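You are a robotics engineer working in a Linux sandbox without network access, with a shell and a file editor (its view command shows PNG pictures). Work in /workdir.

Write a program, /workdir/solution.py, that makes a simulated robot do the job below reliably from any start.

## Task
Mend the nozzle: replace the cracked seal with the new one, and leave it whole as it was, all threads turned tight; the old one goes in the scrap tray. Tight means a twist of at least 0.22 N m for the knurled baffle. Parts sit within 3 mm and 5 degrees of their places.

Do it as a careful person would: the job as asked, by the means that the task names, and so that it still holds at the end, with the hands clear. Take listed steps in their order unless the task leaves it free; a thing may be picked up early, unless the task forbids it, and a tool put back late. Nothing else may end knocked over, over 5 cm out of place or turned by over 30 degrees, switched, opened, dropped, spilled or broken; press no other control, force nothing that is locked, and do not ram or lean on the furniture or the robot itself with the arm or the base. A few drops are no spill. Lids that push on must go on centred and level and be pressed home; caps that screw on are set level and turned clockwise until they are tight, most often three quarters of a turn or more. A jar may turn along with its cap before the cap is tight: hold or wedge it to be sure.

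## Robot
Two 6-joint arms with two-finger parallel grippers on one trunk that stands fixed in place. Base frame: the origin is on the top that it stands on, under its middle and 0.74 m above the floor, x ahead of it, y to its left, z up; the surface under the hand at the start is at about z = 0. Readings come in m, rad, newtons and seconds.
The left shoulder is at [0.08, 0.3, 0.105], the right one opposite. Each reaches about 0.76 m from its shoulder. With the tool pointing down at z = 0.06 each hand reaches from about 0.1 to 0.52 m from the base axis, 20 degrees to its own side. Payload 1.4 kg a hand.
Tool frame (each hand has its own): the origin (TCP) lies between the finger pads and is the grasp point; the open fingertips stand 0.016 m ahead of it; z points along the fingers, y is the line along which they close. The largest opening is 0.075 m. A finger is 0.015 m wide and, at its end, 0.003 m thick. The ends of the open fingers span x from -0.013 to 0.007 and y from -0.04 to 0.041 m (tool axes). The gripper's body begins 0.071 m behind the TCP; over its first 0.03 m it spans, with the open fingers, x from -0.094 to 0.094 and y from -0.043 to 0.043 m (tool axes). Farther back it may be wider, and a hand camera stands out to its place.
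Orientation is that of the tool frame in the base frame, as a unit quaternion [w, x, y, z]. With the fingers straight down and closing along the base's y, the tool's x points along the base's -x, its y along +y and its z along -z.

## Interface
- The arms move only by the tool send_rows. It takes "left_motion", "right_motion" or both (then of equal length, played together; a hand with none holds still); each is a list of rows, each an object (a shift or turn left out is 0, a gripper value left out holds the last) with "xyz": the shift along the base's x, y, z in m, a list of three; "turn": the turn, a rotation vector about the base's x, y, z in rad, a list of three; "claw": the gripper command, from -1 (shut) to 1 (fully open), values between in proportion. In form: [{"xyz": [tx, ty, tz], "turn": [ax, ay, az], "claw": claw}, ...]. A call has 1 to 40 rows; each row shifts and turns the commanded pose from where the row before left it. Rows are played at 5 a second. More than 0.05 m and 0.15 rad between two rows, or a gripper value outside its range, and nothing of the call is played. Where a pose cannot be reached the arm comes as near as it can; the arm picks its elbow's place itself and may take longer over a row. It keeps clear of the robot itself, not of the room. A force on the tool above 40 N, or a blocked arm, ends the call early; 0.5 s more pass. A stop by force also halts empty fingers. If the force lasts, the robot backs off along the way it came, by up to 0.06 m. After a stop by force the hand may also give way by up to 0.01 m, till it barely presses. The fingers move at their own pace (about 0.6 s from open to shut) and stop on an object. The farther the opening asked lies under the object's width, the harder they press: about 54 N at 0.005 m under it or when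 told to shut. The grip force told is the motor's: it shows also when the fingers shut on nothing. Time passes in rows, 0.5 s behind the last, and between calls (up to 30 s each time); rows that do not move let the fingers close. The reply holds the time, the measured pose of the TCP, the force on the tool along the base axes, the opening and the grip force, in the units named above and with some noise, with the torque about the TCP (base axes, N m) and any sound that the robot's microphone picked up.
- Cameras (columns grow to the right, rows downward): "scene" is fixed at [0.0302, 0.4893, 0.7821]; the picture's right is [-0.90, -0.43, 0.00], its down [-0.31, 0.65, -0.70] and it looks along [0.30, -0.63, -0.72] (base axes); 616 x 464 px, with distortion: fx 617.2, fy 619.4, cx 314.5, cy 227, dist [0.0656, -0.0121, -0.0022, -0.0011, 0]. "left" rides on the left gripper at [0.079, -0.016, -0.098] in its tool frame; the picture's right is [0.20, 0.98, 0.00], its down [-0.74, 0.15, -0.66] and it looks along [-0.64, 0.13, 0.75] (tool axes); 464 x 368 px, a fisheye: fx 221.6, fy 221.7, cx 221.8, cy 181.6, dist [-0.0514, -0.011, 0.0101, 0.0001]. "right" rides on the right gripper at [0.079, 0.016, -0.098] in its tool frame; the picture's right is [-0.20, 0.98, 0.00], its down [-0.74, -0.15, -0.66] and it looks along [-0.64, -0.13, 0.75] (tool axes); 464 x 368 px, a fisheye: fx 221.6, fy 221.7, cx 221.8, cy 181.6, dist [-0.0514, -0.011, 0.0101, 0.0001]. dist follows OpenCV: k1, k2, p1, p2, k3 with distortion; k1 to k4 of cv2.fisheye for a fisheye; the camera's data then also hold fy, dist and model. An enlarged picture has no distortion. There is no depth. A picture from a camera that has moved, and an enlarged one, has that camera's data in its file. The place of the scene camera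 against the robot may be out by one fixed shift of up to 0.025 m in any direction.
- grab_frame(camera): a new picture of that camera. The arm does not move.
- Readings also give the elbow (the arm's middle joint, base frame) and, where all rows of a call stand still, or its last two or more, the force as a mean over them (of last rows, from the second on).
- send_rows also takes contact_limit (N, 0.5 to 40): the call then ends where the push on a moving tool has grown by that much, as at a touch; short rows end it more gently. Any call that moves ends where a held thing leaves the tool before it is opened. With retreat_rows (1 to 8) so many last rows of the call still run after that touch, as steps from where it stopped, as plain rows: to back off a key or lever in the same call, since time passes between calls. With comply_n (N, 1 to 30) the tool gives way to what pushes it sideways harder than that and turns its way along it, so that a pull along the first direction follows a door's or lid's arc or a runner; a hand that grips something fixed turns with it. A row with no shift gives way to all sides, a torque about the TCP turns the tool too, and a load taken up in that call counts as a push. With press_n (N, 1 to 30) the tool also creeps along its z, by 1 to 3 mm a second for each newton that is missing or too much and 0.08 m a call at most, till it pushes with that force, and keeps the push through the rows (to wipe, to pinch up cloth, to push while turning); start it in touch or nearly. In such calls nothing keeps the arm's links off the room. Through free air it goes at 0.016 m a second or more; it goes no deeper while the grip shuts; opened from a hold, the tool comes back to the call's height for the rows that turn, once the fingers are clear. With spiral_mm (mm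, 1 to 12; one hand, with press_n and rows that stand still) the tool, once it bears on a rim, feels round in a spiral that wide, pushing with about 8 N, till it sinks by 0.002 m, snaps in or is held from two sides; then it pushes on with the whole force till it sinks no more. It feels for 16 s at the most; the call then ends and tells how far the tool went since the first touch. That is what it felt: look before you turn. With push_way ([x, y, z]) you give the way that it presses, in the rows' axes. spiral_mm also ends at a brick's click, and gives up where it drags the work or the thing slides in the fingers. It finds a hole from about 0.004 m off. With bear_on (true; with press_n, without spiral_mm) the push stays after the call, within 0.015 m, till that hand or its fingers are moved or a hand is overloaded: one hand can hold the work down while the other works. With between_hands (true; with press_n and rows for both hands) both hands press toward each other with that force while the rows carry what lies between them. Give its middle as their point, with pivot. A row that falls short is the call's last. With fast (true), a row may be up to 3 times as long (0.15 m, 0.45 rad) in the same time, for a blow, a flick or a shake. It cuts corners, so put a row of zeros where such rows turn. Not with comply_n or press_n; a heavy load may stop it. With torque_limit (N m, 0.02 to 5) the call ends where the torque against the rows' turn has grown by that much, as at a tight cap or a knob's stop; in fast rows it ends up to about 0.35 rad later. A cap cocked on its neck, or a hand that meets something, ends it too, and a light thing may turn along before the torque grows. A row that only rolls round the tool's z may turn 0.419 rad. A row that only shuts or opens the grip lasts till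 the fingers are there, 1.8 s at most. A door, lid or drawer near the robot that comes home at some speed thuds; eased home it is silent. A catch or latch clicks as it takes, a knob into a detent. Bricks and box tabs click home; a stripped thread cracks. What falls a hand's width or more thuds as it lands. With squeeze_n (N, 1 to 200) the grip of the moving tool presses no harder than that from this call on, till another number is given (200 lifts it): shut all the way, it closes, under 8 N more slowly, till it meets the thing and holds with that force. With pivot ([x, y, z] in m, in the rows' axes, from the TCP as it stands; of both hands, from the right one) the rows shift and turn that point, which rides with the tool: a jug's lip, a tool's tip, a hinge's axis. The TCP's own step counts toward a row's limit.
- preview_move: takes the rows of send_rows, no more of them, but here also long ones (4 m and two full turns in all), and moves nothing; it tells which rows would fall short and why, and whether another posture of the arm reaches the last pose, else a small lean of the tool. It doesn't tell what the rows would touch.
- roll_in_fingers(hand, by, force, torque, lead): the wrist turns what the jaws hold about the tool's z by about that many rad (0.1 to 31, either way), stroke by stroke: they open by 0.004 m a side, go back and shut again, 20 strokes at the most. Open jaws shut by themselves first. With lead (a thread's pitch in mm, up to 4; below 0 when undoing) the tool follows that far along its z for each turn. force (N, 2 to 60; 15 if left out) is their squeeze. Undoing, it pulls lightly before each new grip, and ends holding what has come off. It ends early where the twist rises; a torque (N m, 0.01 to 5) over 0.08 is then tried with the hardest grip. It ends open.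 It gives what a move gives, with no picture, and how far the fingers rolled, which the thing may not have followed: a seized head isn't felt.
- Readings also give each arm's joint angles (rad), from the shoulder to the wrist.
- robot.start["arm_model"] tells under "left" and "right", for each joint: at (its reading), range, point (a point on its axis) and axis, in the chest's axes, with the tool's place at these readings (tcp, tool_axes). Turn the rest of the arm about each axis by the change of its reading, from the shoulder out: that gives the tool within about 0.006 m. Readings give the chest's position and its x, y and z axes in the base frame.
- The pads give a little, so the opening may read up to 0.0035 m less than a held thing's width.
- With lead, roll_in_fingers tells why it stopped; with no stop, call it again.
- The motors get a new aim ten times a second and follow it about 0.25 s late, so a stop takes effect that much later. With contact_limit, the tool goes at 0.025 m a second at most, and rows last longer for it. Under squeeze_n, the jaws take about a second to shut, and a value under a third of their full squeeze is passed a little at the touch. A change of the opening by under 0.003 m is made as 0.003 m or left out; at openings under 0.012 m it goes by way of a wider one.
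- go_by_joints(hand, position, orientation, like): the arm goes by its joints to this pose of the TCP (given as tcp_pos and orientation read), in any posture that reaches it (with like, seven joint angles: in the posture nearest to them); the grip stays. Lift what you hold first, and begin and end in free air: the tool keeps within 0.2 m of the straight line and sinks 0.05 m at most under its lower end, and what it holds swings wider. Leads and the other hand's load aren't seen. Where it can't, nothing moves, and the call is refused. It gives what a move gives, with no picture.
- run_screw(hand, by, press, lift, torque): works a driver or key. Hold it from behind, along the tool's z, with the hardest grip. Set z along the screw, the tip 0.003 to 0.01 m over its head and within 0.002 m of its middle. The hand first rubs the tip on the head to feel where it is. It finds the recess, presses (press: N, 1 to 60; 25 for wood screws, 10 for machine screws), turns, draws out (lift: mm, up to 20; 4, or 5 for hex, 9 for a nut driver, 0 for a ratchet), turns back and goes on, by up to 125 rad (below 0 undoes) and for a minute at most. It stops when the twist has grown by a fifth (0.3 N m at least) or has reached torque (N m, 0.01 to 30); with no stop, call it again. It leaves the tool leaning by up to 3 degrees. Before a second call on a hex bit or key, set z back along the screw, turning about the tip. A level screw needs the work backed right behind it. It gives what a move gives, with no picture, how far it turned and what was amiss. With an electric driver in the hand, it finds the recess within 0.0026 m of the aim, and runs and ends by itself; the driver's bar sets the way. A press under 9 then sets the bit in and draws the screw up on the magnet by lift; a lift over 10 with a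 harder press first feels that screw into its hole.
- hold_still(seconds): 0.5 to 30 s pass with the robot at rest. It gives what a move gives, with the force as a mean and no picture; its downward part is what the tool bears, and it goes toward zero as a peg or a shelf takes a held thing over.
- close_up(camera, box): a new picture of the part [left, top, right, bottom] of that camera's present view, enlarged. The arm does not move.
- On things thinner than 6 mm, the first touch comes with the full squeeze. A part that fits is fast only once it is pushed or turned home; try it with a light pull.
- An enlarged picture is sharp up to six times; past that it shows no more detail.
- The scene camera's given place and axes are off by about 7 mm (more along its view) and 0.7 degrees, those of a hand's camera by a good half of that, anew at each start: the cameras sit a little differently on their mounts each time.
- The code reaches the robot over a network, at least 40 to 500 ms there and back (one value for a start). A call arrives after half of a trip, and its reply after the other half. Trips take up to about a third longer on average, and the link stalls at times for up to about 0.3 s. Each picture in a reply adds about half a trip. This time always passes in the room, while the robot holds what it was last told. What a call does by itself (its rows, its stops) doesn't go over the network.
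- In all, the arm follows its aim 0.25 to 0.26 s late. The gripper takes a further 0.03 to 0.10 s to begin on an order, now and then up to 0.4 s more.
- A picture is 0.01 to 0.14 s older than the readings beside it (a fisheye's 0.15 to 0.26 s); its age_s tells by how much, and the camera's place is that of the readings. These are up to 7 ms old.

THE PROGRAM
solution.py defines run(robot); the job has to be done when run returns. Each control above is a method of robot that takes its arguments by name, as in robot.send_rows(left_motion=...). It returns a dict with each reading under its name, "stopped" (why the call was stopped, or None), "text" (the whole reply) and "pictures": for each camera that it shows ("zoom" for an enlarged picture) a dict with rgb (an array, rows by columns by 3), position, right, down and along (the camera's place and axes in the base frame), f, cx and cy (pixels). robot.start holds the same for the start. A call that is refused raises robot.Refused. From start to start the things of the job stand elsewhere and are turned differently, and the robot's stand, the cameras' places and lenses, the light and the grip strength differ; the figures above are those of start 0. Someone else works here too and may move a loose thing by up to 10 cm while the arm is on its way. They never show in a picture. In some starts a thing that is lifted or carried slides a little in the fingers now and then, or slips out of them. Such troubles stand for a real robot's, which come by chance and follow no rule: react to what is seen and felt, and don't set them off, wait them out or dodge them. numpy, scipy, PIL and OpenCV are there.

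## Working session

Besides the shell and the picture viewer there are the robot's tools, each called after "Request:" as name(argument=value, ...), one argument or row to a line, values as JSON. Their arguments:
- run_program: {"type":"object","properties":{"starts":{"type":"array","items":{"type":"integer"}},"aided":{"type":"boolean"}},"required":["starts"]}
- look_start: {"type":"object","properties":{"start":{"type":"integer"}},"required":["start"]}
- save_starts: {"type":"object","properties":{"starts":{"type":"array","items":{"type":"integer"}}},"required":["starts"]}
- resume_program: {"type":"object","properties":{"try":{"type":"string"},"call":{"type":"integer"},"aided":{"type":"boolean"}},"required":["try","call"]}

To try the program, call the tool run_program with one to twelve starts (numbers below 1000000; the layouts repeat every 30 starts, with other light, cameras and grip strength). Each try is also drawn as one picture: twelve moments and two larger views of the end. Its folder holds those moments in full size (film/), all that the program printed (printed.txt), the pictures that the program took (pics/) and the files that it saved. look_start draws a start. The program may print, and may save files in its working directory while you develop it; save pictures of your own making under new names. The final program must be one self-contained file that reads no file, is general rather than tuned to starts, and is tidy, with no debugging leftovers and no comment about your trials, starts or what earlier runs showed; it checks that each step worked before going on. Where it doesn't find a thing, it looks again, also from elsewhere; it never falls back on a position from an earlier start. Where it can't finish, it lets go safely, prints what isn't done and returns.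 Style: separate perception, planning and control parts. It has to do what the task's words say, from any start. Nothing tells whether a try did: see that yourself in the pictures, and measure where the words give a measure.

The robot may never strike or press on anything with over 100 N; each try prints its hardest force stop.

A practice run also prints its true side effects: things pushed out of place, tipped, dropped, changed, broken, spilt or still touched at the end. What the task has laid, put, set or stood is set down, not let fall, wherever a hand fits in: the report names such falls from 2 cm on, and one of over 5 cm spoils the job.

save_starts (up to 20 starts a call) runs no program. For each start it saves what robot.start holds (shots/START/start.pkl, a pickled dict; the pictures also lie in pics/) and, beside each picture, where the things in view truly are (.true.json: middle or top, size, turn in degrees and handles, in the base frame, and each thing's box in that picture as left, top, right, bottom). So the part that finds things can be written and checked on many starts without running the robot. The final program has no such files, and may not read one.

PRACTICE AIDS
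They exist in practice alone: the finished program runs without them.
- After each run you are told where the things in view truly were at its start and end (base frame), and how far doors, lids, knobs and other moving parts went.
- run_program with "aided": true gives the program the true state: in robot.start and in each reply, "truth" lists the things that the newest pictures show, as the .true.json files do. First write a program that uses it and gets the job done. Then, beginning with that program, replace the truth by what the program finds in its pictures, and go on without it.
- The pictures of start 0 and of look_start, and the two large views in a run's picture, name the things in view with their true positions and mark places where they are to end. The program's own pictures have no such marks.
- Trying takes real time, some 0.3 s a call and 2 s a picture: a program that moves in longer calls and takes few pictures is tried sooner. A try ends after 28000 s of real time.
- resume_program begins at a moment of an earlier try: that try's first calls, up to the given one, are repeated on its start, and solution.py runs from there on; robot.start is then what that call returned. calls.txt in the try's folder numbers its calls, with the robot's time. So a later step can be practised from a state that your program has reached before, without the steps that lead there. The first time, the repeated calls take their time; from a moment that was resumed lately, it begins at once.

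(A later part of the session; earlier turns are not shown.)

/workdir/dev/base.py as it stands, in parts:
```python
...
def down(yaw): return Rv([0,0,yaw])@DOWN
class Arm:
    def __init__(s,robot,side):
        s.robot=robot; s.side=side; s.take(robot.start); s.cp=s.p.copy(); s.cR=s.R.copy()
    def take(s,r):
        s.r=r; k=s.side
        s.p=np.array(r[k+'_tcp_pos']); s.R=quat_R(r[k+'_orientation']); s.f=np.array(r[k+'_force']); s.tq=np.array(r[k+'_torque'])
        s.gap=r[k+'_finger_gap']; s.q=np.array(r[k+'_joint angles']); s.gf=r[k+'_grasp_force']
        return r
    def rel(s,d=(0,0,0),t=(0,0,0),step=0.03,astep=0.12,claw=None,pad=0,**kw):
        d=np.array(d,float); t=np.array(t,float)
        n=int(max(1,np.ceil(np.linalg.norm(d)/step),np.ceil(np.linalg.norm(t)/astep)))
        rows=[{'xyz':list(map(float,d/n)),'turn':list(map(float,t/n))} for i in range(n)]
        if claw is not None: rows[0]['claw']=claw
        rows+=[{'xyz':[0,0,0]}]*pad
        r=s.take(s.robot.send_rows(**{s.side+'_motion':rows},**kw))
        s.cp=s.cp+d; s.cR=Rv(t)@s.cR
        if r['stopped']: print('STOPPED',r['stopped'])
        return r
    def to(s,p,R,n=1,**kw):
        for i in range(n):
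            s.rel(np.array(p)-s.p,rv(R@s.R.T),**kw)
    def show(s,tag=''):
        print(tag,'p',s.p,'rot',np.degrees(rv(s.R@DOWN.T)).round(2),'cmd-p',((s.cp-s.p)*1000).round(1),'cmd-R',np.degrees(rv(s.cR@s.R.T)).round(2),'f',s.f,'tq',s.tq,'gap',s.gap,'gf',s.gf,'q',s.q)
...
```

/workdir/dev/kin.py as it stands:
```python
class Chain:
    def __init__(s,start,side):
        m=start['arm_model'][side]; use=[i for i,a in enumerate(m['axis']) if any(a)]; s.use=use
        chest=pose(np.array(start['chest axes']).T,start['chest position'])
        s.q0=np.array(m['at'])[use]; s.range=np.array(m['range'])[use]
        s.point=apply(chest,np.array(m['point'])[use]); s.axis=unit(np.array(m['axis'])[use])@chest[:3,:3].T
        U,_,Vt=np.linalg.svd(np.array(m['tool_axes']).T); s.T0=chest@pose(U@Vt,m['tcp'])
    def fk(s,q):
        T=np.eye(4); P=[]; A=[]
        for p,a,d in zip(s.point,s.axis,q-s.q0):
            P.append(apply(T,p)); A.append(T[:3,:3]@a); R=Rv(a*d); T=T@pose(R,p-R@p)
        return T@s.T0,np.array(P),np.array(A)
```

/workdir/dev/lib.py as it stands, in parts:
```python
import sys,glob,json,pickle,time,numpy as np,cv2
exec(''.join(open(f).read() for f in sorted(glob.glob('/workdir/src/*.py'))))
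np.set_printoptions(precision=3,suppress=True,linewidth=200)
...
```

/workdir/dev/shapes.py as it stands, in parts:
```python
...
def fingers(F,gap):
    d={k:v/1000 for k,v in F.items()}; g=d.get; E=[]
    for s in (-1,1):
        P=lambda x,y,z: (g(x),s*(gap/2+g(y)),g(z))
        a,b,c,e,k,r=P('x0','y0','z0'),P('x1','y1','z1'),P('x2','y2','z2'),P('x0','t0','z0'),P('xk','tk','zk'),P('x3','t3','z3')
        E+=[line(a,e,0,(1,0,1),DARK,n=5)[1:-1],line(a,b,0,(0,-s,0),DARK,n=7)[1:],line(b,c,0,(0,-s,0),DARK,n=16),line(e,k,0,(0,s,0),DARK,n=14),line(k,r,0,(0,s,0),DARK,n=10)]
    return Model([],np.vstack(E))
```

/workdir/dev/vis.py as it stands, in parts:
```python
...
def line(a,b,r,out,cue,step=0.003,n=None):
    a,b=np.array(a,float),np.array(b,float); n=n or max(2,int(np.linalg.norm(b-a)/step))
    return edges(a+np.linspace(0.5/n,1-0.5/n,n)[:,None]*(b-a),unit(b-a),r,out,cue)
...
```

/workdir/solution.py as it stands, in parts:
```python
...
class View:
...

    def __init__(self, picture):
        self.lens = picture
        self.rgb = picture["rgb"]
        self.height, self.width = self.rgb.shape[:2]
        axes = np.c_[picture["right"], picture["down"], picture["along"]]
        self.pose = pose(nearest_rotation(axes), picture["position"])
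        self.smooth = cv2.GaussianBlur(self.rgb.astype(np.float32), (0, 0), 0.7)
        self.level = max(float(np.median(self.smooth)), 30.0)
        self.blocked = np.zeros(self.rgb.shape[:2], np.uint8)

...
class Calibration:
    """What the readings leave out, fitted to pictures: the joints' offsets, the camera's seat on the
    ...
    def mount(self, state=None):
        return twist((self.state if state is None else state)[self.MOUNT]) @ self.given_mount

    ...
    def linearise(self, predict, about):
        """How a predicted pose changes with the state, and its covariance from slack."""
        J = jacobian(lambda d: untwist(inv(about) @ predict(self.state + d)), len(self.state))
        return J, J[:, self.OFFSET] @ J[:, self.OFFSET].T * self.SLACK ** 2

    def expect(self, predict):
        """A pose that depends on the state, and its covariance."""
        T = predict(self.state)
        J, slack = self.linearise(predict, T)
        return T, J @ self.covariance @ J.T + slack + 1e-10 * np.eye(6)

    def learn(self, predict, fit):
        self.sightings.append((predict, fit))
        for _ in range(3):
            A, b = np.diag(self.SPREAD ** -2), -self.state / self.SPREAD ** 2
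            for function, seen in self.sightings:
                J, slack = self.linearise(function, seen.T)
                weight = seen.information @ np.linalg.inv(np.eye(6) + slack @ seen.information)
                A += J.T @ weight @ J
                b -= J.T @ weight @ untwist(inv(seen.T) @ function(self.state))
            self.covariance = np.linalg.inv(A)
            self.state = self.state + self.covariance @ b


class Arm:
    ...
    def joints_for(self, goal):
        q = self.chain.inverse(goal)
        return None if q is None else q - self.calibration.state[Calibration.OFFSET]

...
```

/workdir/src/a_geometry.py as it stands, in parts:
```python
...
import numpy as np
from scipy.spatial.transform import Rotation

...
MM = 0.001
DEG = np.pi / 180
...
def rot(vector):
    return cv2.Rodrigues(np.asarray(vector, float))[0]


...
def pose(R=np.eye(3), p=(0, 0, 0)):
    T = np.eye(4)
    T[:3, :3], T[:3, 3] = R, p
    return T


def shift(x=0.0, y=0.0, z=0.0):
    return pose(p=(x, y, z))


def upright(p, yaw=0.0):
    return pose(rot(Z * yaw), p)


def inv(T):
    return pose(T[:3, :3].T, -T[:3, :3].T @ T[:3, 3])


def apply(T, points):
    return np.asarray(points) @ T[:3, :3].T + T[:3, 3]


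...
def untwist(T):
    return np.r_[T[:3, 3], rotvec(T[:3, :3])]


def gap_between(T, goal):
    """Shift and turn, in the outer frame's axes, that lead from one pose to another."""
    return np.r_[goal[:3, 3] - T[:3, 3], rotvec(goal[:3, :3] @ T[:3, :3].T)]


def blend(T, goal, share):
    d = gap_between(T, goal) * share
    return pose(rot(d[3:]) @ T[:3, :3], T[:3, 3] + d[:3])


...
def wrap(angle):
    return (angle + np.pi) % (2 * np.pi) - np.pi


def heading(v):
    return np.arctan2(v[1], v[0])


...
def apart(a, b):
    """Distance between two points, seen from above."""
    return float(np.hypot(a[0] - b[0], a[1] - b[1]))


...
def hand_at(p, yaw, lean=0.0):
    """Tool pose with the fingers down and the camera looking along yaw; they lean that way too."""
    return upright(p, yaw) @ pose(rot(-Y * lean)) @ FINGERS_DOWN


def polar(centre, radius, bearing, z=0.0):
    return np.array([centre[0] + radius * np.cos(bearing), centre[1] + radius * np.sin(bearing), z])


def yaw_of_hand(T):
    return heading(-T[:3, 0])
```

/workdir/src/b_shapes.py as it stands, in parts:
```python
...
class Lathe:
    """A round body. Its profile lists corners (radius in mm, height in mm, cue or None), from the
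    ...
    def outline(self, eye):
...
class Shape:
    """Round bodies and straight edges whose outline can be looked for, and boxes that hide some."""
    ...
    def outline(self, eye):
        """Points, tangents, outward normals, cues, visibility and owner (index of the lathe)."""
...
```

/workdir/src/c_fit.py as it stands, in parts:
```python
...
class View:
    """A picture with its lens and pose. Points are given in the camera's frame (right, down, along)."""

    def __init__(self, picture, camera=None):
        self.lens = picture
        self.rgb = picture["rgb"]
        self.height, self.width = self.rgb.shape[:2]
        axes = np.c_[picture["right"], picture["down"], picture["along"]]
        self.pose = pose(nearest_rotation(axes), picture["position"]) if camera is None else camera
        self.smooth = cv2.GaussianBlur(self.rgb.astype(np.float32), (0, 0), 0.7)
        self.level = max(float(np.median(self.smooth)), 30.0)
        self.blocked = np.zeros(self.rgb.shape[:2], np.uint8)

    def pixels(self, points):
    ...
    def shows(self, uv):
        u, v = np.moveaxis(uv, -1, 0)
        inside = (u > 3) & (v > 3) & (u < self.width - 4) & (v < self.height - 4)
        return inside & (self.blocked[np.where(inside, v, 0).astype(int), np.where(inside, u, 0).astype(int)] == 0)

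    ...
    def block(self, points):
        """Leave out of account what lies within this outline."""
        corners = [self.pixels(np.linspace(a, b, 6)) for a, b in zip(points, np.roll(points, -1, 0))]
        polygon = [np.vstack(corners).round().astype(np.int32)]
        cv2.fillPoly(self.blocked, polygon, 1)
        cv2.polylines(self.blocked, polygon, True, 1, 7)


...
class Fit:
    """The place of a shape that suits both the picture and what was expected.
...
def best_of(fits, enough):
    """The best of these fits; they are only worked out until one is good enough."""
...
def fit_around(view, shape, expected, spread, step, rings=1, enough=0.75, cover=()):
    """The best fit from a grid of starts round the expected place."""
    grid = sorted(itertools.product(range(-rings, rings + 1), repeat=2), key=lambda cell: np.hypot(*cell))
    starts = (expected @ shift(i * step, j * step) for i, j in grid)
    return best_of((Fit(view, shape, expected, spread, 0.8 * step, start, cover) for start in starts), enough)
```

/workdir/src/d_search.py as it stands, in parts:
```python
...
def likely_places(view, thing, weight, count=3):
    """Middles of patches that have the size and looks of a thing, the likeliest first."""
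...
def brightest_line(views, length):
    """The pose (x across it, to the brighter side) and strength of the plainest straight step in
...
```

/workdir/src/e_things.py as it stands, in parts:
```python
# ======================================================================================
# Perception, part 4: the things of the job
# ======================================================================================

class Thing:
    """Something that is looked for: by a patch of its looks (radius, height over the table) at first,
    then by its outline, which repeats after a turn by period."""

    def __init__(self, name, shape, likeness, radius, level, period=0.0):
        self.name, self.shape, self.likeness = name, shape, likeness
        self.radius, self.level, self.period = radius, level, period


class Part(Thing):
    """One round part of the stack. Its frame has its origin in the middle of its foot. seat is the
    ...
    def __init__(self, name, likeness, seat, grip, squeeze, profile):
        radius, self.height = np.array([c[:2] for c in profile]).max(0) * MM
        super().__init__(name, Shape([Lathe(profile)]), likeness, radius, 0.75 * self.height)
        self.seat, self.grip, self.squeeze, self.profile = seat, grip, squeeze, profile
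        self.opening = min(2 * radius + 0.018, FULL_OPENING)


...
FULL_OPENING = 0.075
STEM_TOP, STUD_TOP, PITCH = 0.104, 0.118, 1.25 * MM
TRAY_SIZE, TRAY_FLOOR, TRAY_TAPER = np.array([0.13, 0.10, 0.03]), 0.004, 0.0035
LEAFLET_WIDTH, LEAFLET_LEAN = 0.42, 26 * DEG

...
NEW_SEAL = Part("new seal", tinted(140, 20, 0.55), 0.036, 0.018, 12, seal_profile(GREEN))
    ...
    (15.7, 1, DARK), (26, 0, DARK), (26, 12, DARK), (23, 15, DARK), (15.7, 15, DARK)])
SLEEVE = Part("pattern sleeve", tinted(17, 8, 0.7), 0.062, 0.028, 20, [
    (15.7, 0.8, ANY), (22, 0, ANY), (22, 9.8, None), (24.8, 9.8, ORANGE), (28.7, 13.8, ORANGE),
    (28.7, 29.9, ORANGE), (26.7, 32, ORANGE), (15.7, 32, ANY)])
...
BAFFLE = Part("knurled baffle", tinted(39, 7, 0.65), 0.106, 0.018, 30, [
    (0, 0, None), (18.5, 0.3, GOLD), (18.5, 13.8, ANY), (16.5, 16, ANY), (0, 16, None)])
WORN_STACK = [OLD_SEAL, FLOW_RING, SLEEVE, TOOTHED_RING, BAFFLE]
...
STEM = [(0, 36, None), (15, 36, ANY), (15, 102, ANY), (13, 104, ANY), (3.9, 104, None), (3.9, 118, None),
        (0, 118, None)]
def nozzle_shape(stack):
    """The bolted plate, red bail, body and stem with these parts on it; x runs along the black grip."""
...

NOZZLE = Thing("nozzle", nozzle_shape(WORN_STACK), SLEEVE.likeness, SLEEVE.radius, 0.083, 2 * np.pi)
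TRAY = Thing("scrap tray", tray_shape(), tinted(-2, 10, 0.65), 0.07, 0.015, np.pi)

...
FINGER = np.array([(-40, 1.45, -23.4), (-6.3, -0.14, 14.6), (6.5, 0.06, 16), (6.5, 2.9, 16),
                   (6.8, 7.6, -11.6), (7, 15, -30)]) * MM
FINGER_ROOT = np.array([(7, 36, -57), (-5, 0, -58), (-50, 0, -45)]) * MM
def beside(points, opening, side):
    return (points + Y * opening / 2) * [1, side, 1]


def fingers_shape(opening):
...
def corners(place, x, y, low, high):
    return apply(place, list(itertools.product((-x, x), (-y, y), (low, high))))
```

```bash
cd /workdir; python3 - <<'E'
s=open('src/h_arm.py').read()
chain=s[s.index('class Chain:'):s.index('class Arm:')]
chain=chain.replace('''            for function, seen in self.sightings:
                J, slack = self.linearise(function, seen.T)''','''            for function, seen in self.sightings:
                J, slack = self.linearise(function, seen.in_camera)''').replace("untwist(inv(seen.T) @ function","untwist(inv(seen.in_camera) @ function")
head='''# ======================================================================================
# Planning, part 1: the arm's kinematics and reach
# ======================================================================================

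TRAVEL_HEIGHT = 0.163
SWING_RADIUS = 0.26
FINGERTIPS = shift(z=0.016)


class Trouble(Exception):
    """A step did not work."""


'''
tail='''class Reach:
    """Which true poses the hand can take, and its way between them."""

    def __init__(self, calibration):
        self.calibration, self.chain, self.base = calibration, calibration.chain, calibration.chain.base

    def bearing(self, T):
        return heading(T[:3, 3] - self.base)

    def distance(self, T):
        return apart(T[:3, 3], self.base)

    def allows(self, goal):
        q = self.calibration.joints_for(goal)
        return q is not None and np.all((q > self.chain.range[:, 0] + 0.02) & (q < self.chain.range[:, 1] - 0.02))

    def leaned(self, goal):
        """This pose, leaned outward about the fingertips as far as it takes to get there."""
        tips = goal @ FINGERTIPS
        across = rot(Z * self.bearing(goal)) @ -Y
        for lean in np.r_[0:12:1.5, 12:60:3] * DEG:
            leaned = pose(rot(across * lean) @ tips[:3, :3], tips[:3, 3]) @ inv(FINGERTIPS)
            if self.allows(leaned):
                return leaned
        raise Trouble("a place is out of the arm's reach")

    def raised(self, T):
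        return self.leaned(shift(z=max(TRAVEL_HEIGHT - T[2, 3], 0)) @ T)

    def drawn_in(self, T):
        if self.distance(T) < SWING_RADIUS:
            return T
        return self.leaned(hand_at(polar(self.base, SWING_RADIUS, self.bearing(T), T[2, 3]), yaw_of_hand(T)))

    def route(self, start, goal):
        """Poses that lead up, across above all that stands on the table, and down to the goal."""
        up, over = self.raised(start), self.raised(goal)
        far = abs(self.bearing(start) - self.bearing(goal)) > 0.35
        keys = [up, self.drawn_in(up), self.drawn_in(over), over] if far else [up, over]
        joints, path = [self.calibration.joints_for(key) for key in keys], [up]
        for first, last in zip(joints, joints[1:]):
            for q in np.linspace(first, last, int(np.ceil(np.abs(last - first).max() / 0.09)) + 1)[1:]:
                path.append(self.calibration.tool(self.chain.tool_at(q), q))
        return path + [goal]


'''
open('src/f_reach.py','w').write(head+chain+tail)
E
cat > src/g_plan.py <<'E'
# ======================================================================================
# Planning, part 2: what stands where, and where the hand and the parts can go
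# ======================================================================================

ROOM = 0.012
LEANS = np.arange(0, 41, 5) * DEG
TURNS = np.arange(-180, 180, 15) * DEG
WIDEST_ROLL = 106 * DEG


def signed_gap(beyond):
    return np.linalg.norm(np.maximum(beyond, 0), axis=-1) + np.minimum(beyond.max(-1), 0)


def box_gap(points, place, low, high):
    local = apply(inv(place), points)
    return signed_gap(np.maximum(np.array(low) - local, local - high))


def post_gap(points, place, radius, top):
    local = apply(inv(place), points)
    return signed_gap(np.stack([np.hypot(local[..., 0], local[..., 1]) - radius, local[..., 2] - top], -1))


def tray_gap(points, place):
    """Distance to the tray's walls."""
    local = apply(inv(place), points)
    from_wall = abs(signed_gap(abs(local[..., :2]) - TRAY_SIZE[:2] / 2 + TRAY_TAPER)) - TRAY_TAPER
    return signed_gap(np.stack([from_wall, local[..., 2] - TRAY_SIZE[2]], -1))


def hand_points(opening):
    """Points on the outside of the fingers, the gripper's body and its camera, in the tool frame."""
    finger = np.array([(7, 36, -57), (7, 8, -12), (7, 3, 16), (-6, 3, 16), (-40, 10, -23), (-95, 25, -50),
                       (-95, 0, -50), (-40, 0, -23), (-6, 0, 16), (7, 0, 16)]) * MM
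    body = np.array([(0, 45, -71), (-94, 45, -71), (-94, -45, -71), (0, -45, -71), (0, 16, -100), (79, 16, -98)]) * MM
    lines = [beside(finger, opening, -1), beside(finger, opening, 1), body]
    points = [np.linspace(a, b, int(np.linalg.norm(b - a) / 0.012) + 2) for line in lines for a, b in zip(line, line[1:])]
    return np.vstack(points + [corners(shift(*body[-1]), 0.016, 0.016, -0.016, 0.016)])


class Bench:
    """What is known of the table: the nozzle and the parts on its stem, and the loose things."""

    def __init__(self, shoulders):
        self.shoulders = [shift(*point[:2]) for point in shoulders]
        self.nozzle, self.leaflet = None, None
        self.stack = list(WORN_STACK)
        self.places = {}

    def board(self):
        return self.leaflet @ pose(rot(Y * LEAFLET_LEAN))

    def gap_to_robot(self, points):
        right, left = self.shoulders
        gaps = [box_gap(points, place, (-0.04, -0.105, -1), (0.04, 0.105, 0.01)) for place in (right, left)]
        gaps += [post_gap(points, place, 0.055, 1) for place in (right, left, np.eye(4))]
        return np.min(gaps + [box_gap(points, left, (0, -0.06, 0.11), (0.45, 0.06, 1))], 0)

    def gap_to_leaflet(self, points):
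        if self.leaflet is None:
            return np.full(points.shape[:-1], np.inf)
        half = LEAFLET_WIDTH / 2 + 0.04
        return box_gap(points, self.board(), (-0.003, -half, 0), (0.2, half, LEAFLET_LENGTH))

    def gap_to_nozzle(self, points):
        boxes = [((-0.07, -0.05, -1), (0.07, 0.05, 0.008)), ((-0.065, -0.038, -1), (0, 0.038, 0.028)),
                 ((0, -0.012, -1), (0.113, 0.012, 0.033))]
        gaps = [box_gap(points, self.nozzle, low, high) for low, high in boxes]
        return np.min(gaps + [post_gap(points, self.nozzle, SLEEVE.radius, BAFFLE.seat + BAFFLE.height)], 0)

    def gap(self, points, but=None):
        """The distance from each point to the nearest thing, the table aside."""
        gaps = [self.gap_to_robot(points), self.gap_to_leaflet(points), self.gap_to_nozzle(points)]
        for thing, place in self.places.items():
            if thing is not but:
                gaps.append(tray_gap(points, place) if thing is TRAY else
                            post_gap(points, place, thing.radius, thing.height))
        return np.min(gaps, 0)

    def depth_on_table(self, points):
        """How far each point lies inside the ring of things that are known to stand on the table."""
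        feet = [corners(place, 0.036, 0.1, 0, 0) for place in self.shoulders] + [corners(self.nozzle, 0.07, 0.05, 0, 0)]
        feet += [corners(place, 0.06, 0.045, 0, 0) if thing is TRAY else place[None, :3, 3]
                 for thing, place in self.places.items()]
        if self.leaflet is not None:
            feet.append(corners(self.leaflet, 0, LEAFLET_WIDTH / 2 - 0.03, 0, 0))
        sides = ConvexHull(np.vstack(feet)[:, :2]).equations
        return -(points[..., :2] @ sides[:, :2].T + sides[:, 2]).max(-1)


def grasp_on(part, place, turn=0.0, lean=0.0):
    """The tool's pose on a part, turned about the part's axis and leaned about the fingertips."""
    height = part.grip - FINGERTIPS[2, 3] + 0.003 * np.sin(lean)
    return place @ hand_at(Z * height, turn, lean) @ shift(x=-0.008 * np.sin(lean)) @ inv(FINGERTIPS)


class Planner:
    """Chooses the hand's poses for looking, taking and setting down."""

    def __init__(self, reach, bench):
        self.reach, self.bench = reach, bench

    def roll(self, T):
        return abs(wrap(yaw_of_hand(T) - self.reach.bearing(T)))

    def cheapest(self, options, part):
        """Of these (cost, tool pose) pairs, the best pose in reach; want of room adds to the cost."""
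        hand = hand_points(part.opening)
        best, least = None, np.inf
        for cost, T in sorted(options, key=lambda option: option[0]):
            if cost < least and self.roll(T) < WIDEST_ROLL:
                way_down = apply(T, hand) + Z * np.array([0, 0.02, 0.05, 0.09])[:, None, None]
                room = self.bench.gap(way_down, but=part).min()
                cost += 200 * max(ROOM - room, 0)
                if room > -3 * MM and cost < least and self.reach.allows(shift(z=0.015) @ T):
                    best, least = T, cost
        if best is None:
            raise Trouble(f"there is no room for the hand with the {part.name}")
        return best

    def grasp(self, part):
        """How to take a loose part: upright if that can be, and as the hand held it before."""
        place = self.bench.places[part]
        grasps = [(4 * lean + 0.4 * abs(turn), grasp_on(part, place, turn, lean)) for turn in TURNS for lean in LEANS]
        return self.cheapest([(cost + 0.3 * self.roll(T), T) for cost, T in grasps], part)

    def parking(self, part, held):
        """The tool's pose that stands the held part on a free spot of the table, near the nozzle."""
        bench, base = self.bench, self.reach.base
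        spots = TABLE[::4, ::4].reshape(-1, 3)
        distance = np.linalg.norm((spots - base)[:, :2], axis=1)
        spots = spots[(distance > 0.17) & (distance < 0.38)]
        gap = bench.gap(spots + Z * 0.005) - part.radius
        if TRAY in bench.places:
            gap = np.minimum(gap, box_gap(spots, bench.places[TRAY], -TRAY_SIZE / 2, TRAY_SIZE / 2) - part.radius)
        depth = bench.depth_on_table(spots) - part.radius
        cost = (3 * np.linalg.norm(spots - bench.nozzle[:3, 3], axis=1)
                + 60 * np.maximum(0.04 - gap, 0) + 60 * np.maximum(0.025 - depth, 0))
        usable = [i for i in np.argsort(cost) if gap[i] > 0.012 and depth[i] > 0]
        along = yaw_of_hand(inv(held))
        options = [(cost[i] + 0.4 * abs(roll), upright(spots[i], heading(spots[i] - base) + roll - along) @ inv(held))
                   for i in usable[:60] for roll in TURNS[6:19:2]]
        return self.cheapest(options, part)

    def scrapping(self, part, held):
        """The tool's pose that lays the held part in the tray; far out, it is set down edge first."""
        options = []
        for x, turn, lean in itertools.product((-0.02, 0, 0.02), TURNS, LEANS):
            place = self.bench.places[TRAY] @ upright((x, 0, TRAY_FLOOR + part.radius * np.sin(lean)), turn)
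            T = place @ inv(held)
            tipped = pose(rot(-lean * T[:3, 1]) @ place[:3, :3], place[:3, 3]) @ inv(held)
            options.append((4 * lean + 10 * abs(x) + 0.3 * self.roll(T), tipped))
        return self.cheapest(options, part)

    def lookout(self, place, height=TRAVEL_HEIGHT):
        """A pose from which the camera sees a place, kept back from the leaflet."""
        bearing, distance = self.reach.bearing(place), self.reach.distance(place)
        hand = hand_points(FULL_OPENING)
        for radius in np.arange(np.clip(distance - 0.02, 0.17, 0.5), 0.15, -0.02):
            T = self.reach.leaned(hand_at(polar(self.reach.base, radius, bearing, height), bearing))
            if self.bench.gap(apply(T, hand)).min() > ROOM:
                break
        return T


E
cat > src/h_arm.py <<'E'
# ======================================================================================
# Control, part 1: the arm with its camera
# ======================================================================================

class Arm:
    """Moves and pictures in true (calibrated) poses. While it holds a part, load is that part and
    held its place in the tool frame."""

    STILL = np.zeros(6)

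    def __init__(self, robot, side):
        self.robot, self.side = robot, side
        self.chain = Chain(robot.start, side)
        self.load, self.held = None, None
        self.note(robot.start)
        self.fisheye = View(robot.start["pictures"][side])
        self.calibration = Calibration(self.chain, self.q, inv(self.read) @ self.fisheye.pose)
        self.reach = Reach(self.calibration)

    def note(self, reply):
        w, x, y, z = reply[self.side + "_orientation"]
        self.read = pose(Rotation.from_quat([x, y, z, w]).as_matrix(), reply[self.side + "_tcp_pos"])
        self.q = np.array(reply[self.side + "_joint angles"])[self.chain.used]
        self.opening = reply[self.side + "_finger_gap"]
        self.force = np.array(reply[self.side + "_force"])
        self.torque = np.array(reply[self.side + "_torque"])
        self.stopped = reply["stopped"]
        self.reply = reply
        if self.load and not self.grips(self.load):
            part, self.load = self.load, None
            raise Trouble(f"the {part.name} is not between the fingers")

    def grips(self, part):
        return -6 * MM < self.opening - 2 * part.radius < 3 * MM

    @property
    def tool(self):
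        return self.calibration.tool(self.read, self.q)

    @property
    def camera(self):
        return self.tool @ self.calibration.mount()

    def send(self, steps, claw=None, **options):
        """Play these shifts and turns. Tells whether the arm went through them all."""
        rows = [{"xyz": [float(v) for v in step[:3]], "turn": [float(v) for v in step[3:]]} for step in steps]
        if claw is not None:
            rows[0]["claw"] = float(claw)
        for first in range(0, len(rows), 40):
            self.note(self.robot.send_rows(**{self.side + "_motion": rows[first:first + 40]}, **options))
            if self.stopped:
                return False
        return True

    def follow(self, path, stride=0.03, swing=0.13, **limits):
        """Go through these poses in straight lines. Tells whether no limit stopped the arm."""
        steps, here, last = [], self.tool, self.read
        for goal in path:
            d = gap_between(here, goal)
            n = int(np.ceil(max(np.linalg.norm(d[:3]) / stride, np.linalg.norm(d[3:]) / swing) - 1e-6))
            for k in range(1, n + 1):
                q = self.calibration.joints_for(blend(here, goal, k / n))
                if q is None:
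                    raise Trouble("a place is out of the arm's reach")
                steps.append(gap_between(last, self.chain.tool_at(q)))
                last = self.chain.tool_at(q)
            here = goal
        if not self.send(steps + [self.STILL], **limits) and not limits:
            raise Trouble("the arm was stopped on its way")
        return not self.stopped

    def travel(self, goal):
        self.follow(self.reach.route(self.tool, goal), stride=0.04)

    def settle(self, goal, within=0.6 * MM, stride=0.01):
        """Go to a pose and work off what friction leaves over."""
        for _ in range(4):
            miss = gap_between(self.tool, goal)
            if np.linalg.norm(miss[:3]) < within and np.linalg.norm(miss[3:5]) < within / 0.07:
                break
            self.follow([goal], stride)

    def lower(self, goal, force=8):
        """Go down to a pose, or till something bars the way. Tells by how much it fell short."""
        for _ in range(8):
            before = self.tool[2, 3]
            if self.follow([goal], stride=0.005, contact_limit=force) or before - self.tool[2, 3] < 1.5 * MM:
                break
        return self.tool[2, 3] - goal[2, 3]

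    def rise(self, height):
        """Go straight up by this much; at the end of its reach, the hand leans."""
        levels = np.linspace(0, height, int(height / 0.015) + 2)[1:]
        self.follow([self.reach.leaned(shift(z=z) @ self.tool) for z in levels], stride=0.008)

    def open(self, width):
        self.load = None
        self.send([self.STILL], claw=np.clip(2 * width / FULL_OPENING - 1, -1, 1))

    def grip(self, part, place):
        self.load, self.held = part, inv(self.tool) @ place
        self.held[1, 3] = 0
        self.send([self.STILL] * 3, claw=-1, squeeze_n=part.squeeze)

    def look(self, points=None, fingers=False):
        """A picture from the hand: the whole view, or enlarged to these points of the base frame.
        The fingers are blanked out unless they are asked for."""
        if points is None:
            picture = self.robot.grab_frame(camera=self.side)["pictures"][self.side]
        else:
            uv = self.fisheye.pixels(apply(inv(self.camera), points))
            size = np.array([self.fisheye.width, self.fisheye.height])
            middle = np.clip((uv.min(0) + uv.max(0)) / 2, 60, size - 60)
            half = np.clip(np.ptp(uv, axis=0).max() / 2 + 6, 40, 125)
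            box = [int(v) for v in (*np.maximum(middle - half, 0), *np.minimum(middle + half, size))]
            picture = self.robot.close_up(camera=self.side, box=box)["pictures"]["zoom"]
        view = View(picture)
        self.read = view.pose @ inv(self.calibration.given_mount)
        view.pose = self.camera
        for side in () if fingers else (-1, 1):
            view.block(apply(self.tool, beside(np.vstack([FINGER, FINGER_ROOT]), self.opening, side)))
        return view


E
cat > src/i_eyes.py <<'E'
# ======================================================================================
# Control, part 2: looking about
# ======================================================================================

SURE = 0.5
LOOKOUTS = [(0.21, 0.3, 8), (0.21, 1.1, 8), (0.21, -0.5, 8), (0.17, 0.7, 0), (0.17, -0.1, 0), (0.17, 1.35, 0),
            (0.17, -0.9, 0), (0.26, 0.7, 25), (0.26, -0.1, 25), (0.26, 1.3, 25), (0.26, -0.9, 25), (0.21, -1.6, 8)]
NOZZLE_VIEWS = [(-0.04, 0.165, 0), (-0.02, 0.16, -1), (-0.02, 0.16, 1), (-0.10, 0.10, 0), (0, 0.15, 0)]


def spread_of(across, height, tilt, turn=1e-3):
    return np.array([across, across, height, tilt, tilt, turn])


class Eyes:
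    """Takes the camera where it is needed and keeps the bench up to date with what it shows."""

    def __init__(self, arm, bench, planner):
        self.arm, self.bench, self.planner = arm, bench, planner
        self.calibration, self.reach = arm.calibration, arm.reach

    def lookouts(self):
        """Wide pictures, from one lookout after another."""
        for radius, bearing, lean in LOOKOUTS:
            self.arm.travel(self.reach.leaned(hand_at(polar(self.reach.base, radius, bearing, 0.19), bearing, lean * DEG)))
            yield self.arm.look()

    def survey(self):
        """Calibrate the arm on its own fingers and on the nozzle, and find the other things."""
        self.find_nozzle()
        self.learn_from_nozzle()
        lookouts = self.lookouts()
        views = list(itertools.islice(lookouts, 3))
        leaflet, strength = brightest_line(views, LEAFLET_WIDTH)
        if strength > 0.7:
            self.bench.leaflet = leaflet
        for thing in (TRAY, NEW_SEAL):
            self.find(thing, views)

    def learn_from_fingers(self):
        arm, predict = self.arm, self.calibration.fingers_seen
        view = arm.look(apply(arm.tool, np.vstack([beside(FINGER[:5], arm.opening, side) for side in (-1, 1)])), True)
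        expected, spread = self.calibration.expect(predict)
        fit = fit_around(view, fingers_shape(arm.opening), view.pose @ expected, spread, 0.007, enough=0.85)
        if fit.score > SURE:
            self.calibration.learn(predict, fit)
        return fit.score > SURE

    def find_nozzle(self):
        fingers_known = False
        for view in self.lookouts():
            fingers_known = fingers_known or self.learn_from_fingers()
            view.pose = self.arm.camera
            starts = [upright(p, yaw) for p in likely_places(view, NOZZLE, 1.0, 2) for yaw in TURNS]
            spread = spread_of(0.03, 0.015, 3 * DEG, 0.2)
            fit = best_of((Fit(view, NOZZLE.shape, start, spread, 0.012) for start in starts), 0.7)
            if fingers_known and fit and fit.score > 0.55:
                self.calibration.first_nozzle = upright(fit.place[:3, 3] * [1, 1, 0], heading(fit.place[:3, 0]))
                self.calibration.learn(self.calibration.nozzle_seen(self.arm.read, self.arm.q), fit)
                self.bench.nozzle = self.calibration.nozzle()
                return
        raise Trouble("the nozzle was not found")

    def learn_from_nozzle(self):
        good = 0
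        for back, height, roll in NOZZLE_VIEWS:
            bearing = self.reach.bearing(self.bench.nozzle)
            self.arm.travel(self.reach.leaned(hand_at(polar(self.bench.nozzle[:3, 3], back, bearing, height), bearing + roll)))
            fit = self.fit_nozzle(self.nozzle_picture(), WORN_STACK, 0.008)
            if fit.score > SURE:
                self.calibration.learn(self.calibration.nozzle_seen(self.arm.read, self.arm.q), fit)
                self.bench.nozzle, good = self.calibration.nozzle(), good + 1
        if good < 3:
            raise Trouble("the nozzle could not be measured")

    def nozzle_picture(self):
        points = [corners(self.bench.nozzle, 0.07, 0.05, 0, 0), corners(self.bench.nozzle, 0.02, 0.02, 0.1, 0.125)]
        if self.arm.load:
            points.append(self.outline_of(self.arm.load, self.arm.tool @ self.arm.held))
        return self.arm.look(np.vstack(points))

    def outline_of(self, thing, place, margin=0.0):
        return corners(place, thing.radius + margin, thing.radius + margin, 0, thing.height)

    def load_cover(self):
        return [(self.arm.load.shape, self.arm.tool @ self.arm.held)] if self.arm.load else []

    def fit_nozzle(self, view, stack, step=0.004):
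        expected, spread = self.calibration.expect(self.calibration.nozzle_seen(self.arm.read, self.arm.q))
        return fit_around(view, nozzle_shape(stack), view.pose @ expected, spread, step, enough=0.65, cover=self.load_cover())

    def see_load(self, view=None):
        """Measure where the held part sits between the fingers."""
        arm = self.arm
        expected = arm.tool @ arm.held
        view = view or arm.look(self.outline_of(arm.load, expected, 0.005))
        starts = (expected @ shift(z=z) for z in (0, -0.004, 0.004, -0.008))
        fit = best_of((Fit(view, arm.load.shape, expected, spread_of(0.003, 0.003, 3 * DEG), 0.004, start)
                       for start in starts), 0.7)
        if fit.score < SURE:
            raise Trouble(f"the {arm.load.name} cannot be made out between the fingers")
        arm.held = inv(arm.tool) @ fit.place

    def see_nozzle(self):
        """The nozzle's place as it looks from here; a held part is measured in the same picture."""
        view = self.nozzle_picture()
        if self.arm.load:
            self.see_load(view)
        fit = self.fit_nozzle(view, self.bench.stack)
        if fit.score < 0.4:
            raise Trouble("the nozzle cannot be made out")
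        return fit.place

    def on_stem(self, part):
        """The place of a part that is the uppermost on the stem, or None if it is not there."""
        below = [other for other in self.bench.stack if other is not part]
        view = self.nozzle_picture()
        nozzle = self.fit_nozzle(view, below + [part]).place
        seat, cover = nozzle @ shift(z=part.seat), [(Shape([Lathe(STEM)]), nozzle)] * (part is not BAFFLE)
        starts = (seat @ shift(z=z) for z in np.arange(0, STUD_TOP + 0.002 - part.seat, 0.004))
        fit = best_of((Fit(view, part.shape, start, spread_of(0.001, 0.004, DEG), cover=cover) for start in starts), 0.7)
        return (nozzle, fit.place) if fit.score > SURE else (nozzle, None)

    def see(self, thing, guess, margin=0.012):
        """Measure a loose thing near this place from where the hand is. Tells whether it is there."""
        view = self.arm.look(self.outline_of(thing, guess, margin + 0.005))
        turns = np.arange(0, thing.period, 15 * DEG) if thing.period else [0]
        spread = spread_of(margin, 0.0015, 0.6 * DEG, 0.15 if thing.period else 1e-3)
        rings = 1 if thing.period else int(np.ceil(margin / 0.007))
        fit = best_of((fit_around(view, thing.shape, guess @ upright((0, 0, 0), turn), spread, 0.007, rings,
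                                  cover=self.load_cover()) for turn in turns), 0.7)
        if fit.score > SURE:
            self.bench.places[thing] = fit.place
        return fit.score > SURE

    def find(self, thing, views=()):
        """Look for a loose thing, in these pictures first, and measure its place from nearby."""
        bench = self.bench
        bench.places.pop(thing, None)
        weight = (bench.gap(TABLE + Z * 0.005) > 0.3 * thing.radius) & (np.linalg.norm(TABLE - self.reach.base, axis=-1) < 0.68)
        for view in itertools.chain(views, self.lookouts()):
            if bench.leaflet is not None:
                view.block(apply(bench.board(), [(0, y * LEAFLET_WIDTH / 2, z * LEAFLET_LENGTH)
                                                 for y, z in ((-1, 0), (1, 0), (1, 1), (-1, 1))]))
            for p in likely_places(view, thing, weight):
                guess = upright(p, heading(p - self.reach.base))
                self.arm.travel(self.planner.lookout(guess))
                if self.see(thing, guess, 0.02):
                    return
        raise Trouble(f"the {thing.name} was not found")

    def visit(self, thing):
        """Go to see a loose thing where it was last, and look for it if it has gone."""
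        if thing in self.bench.places:
            self.arm.travel(self.planner.lookout(self.bench.places[thing]))
            if self.see(thing, self.bench.places[thing]):
                return
        self.find(thing, [self.arm.look()])


E
python3 - <<'E'
import re
p='/workdir/src/'
s=open(p+'a_geometry.py').read().replace("from scipy.spatial.transform","from scipy.spatial import ConvexHull\nfrom scipy.spatial.transform"); open(p+'a_geometry.py','w').write(s)
s=open(p+'e_things.py').read()
s=s.replace("LEAFLET_WIDTH, LEAFLET_LEAN = 0.42, 26 * DEG","LEAFLET_WIDTH, LEAFLET_LENGTH, LEAFLET_LEAN = 0.42, 0.3, 26 * DEG")
s=s.replace('''    """Something that is looked for: by a patch of its looks (radius, height over the table) at first,
    then by its outline, which repeats after a turn by period."""

    def __init__(self, name, shape, likeness, radius, level, period=0.0):
        self.name, self.shape, self.likeness = name, shape, likeness
        self.radius, self.level, self.period = radius, level, period
''','''    """Something that is looked for: at first by a patch of its looks, with this radius and at this
    level over the table, then by its outline, which repeats after a turn by period."""

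    def __init__(self, name, shape, likeness, radius, height, level, period=0.0):
        self.name, self.shape, self.likeness = name, shape, likeness
        self.radius, self.height, self.level, self.period = radius, height, level, period
''')
s=s.replace('''        radius, self.height = np.array([c[:2] for c in profile]).max(0) * MM
        super().__init__(name, Shape([Lathe(profile)]), likeness, radius, 0.75 * self.height)''','''        radius, height = np.array([c[:2] for c in profile]).max(0) * MM
        super().__init__(name, Shape([Lathe(profile)]), likeness, radius, height, 0.75 * height)''')
s=s.replace("SLEEVE.radius, 0.083, 2 * np.pi)","SLEEVE.radius, 0.122, 0.083, 2 * np.pi)").replace("0.07, 0.015, np.pi)","0.07, TRAY_SIZE[2], 0.015, np.pi)")
s=s.replace("0.062, 0.028, 20","0.062, 0.026, 20")
open(p+'e_things.py','w').write(s)
s=open(p+'c_fit.py').read()
s=s.replace('''    def __init__(self, picture, camera=None):''','''    def __init__(self, picture):''').replace(''' if camera is None else camera''','')
s=s.replace('''        """Leave out of account what lies within this outline."""
''','''        """Leave out of account what lies within this outline, given in the base frame."""
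        points = apply(inv(self.pose), points)
''')
open(p+'c_fit.py','w').write(s)
E
```

```text
(no output)
```

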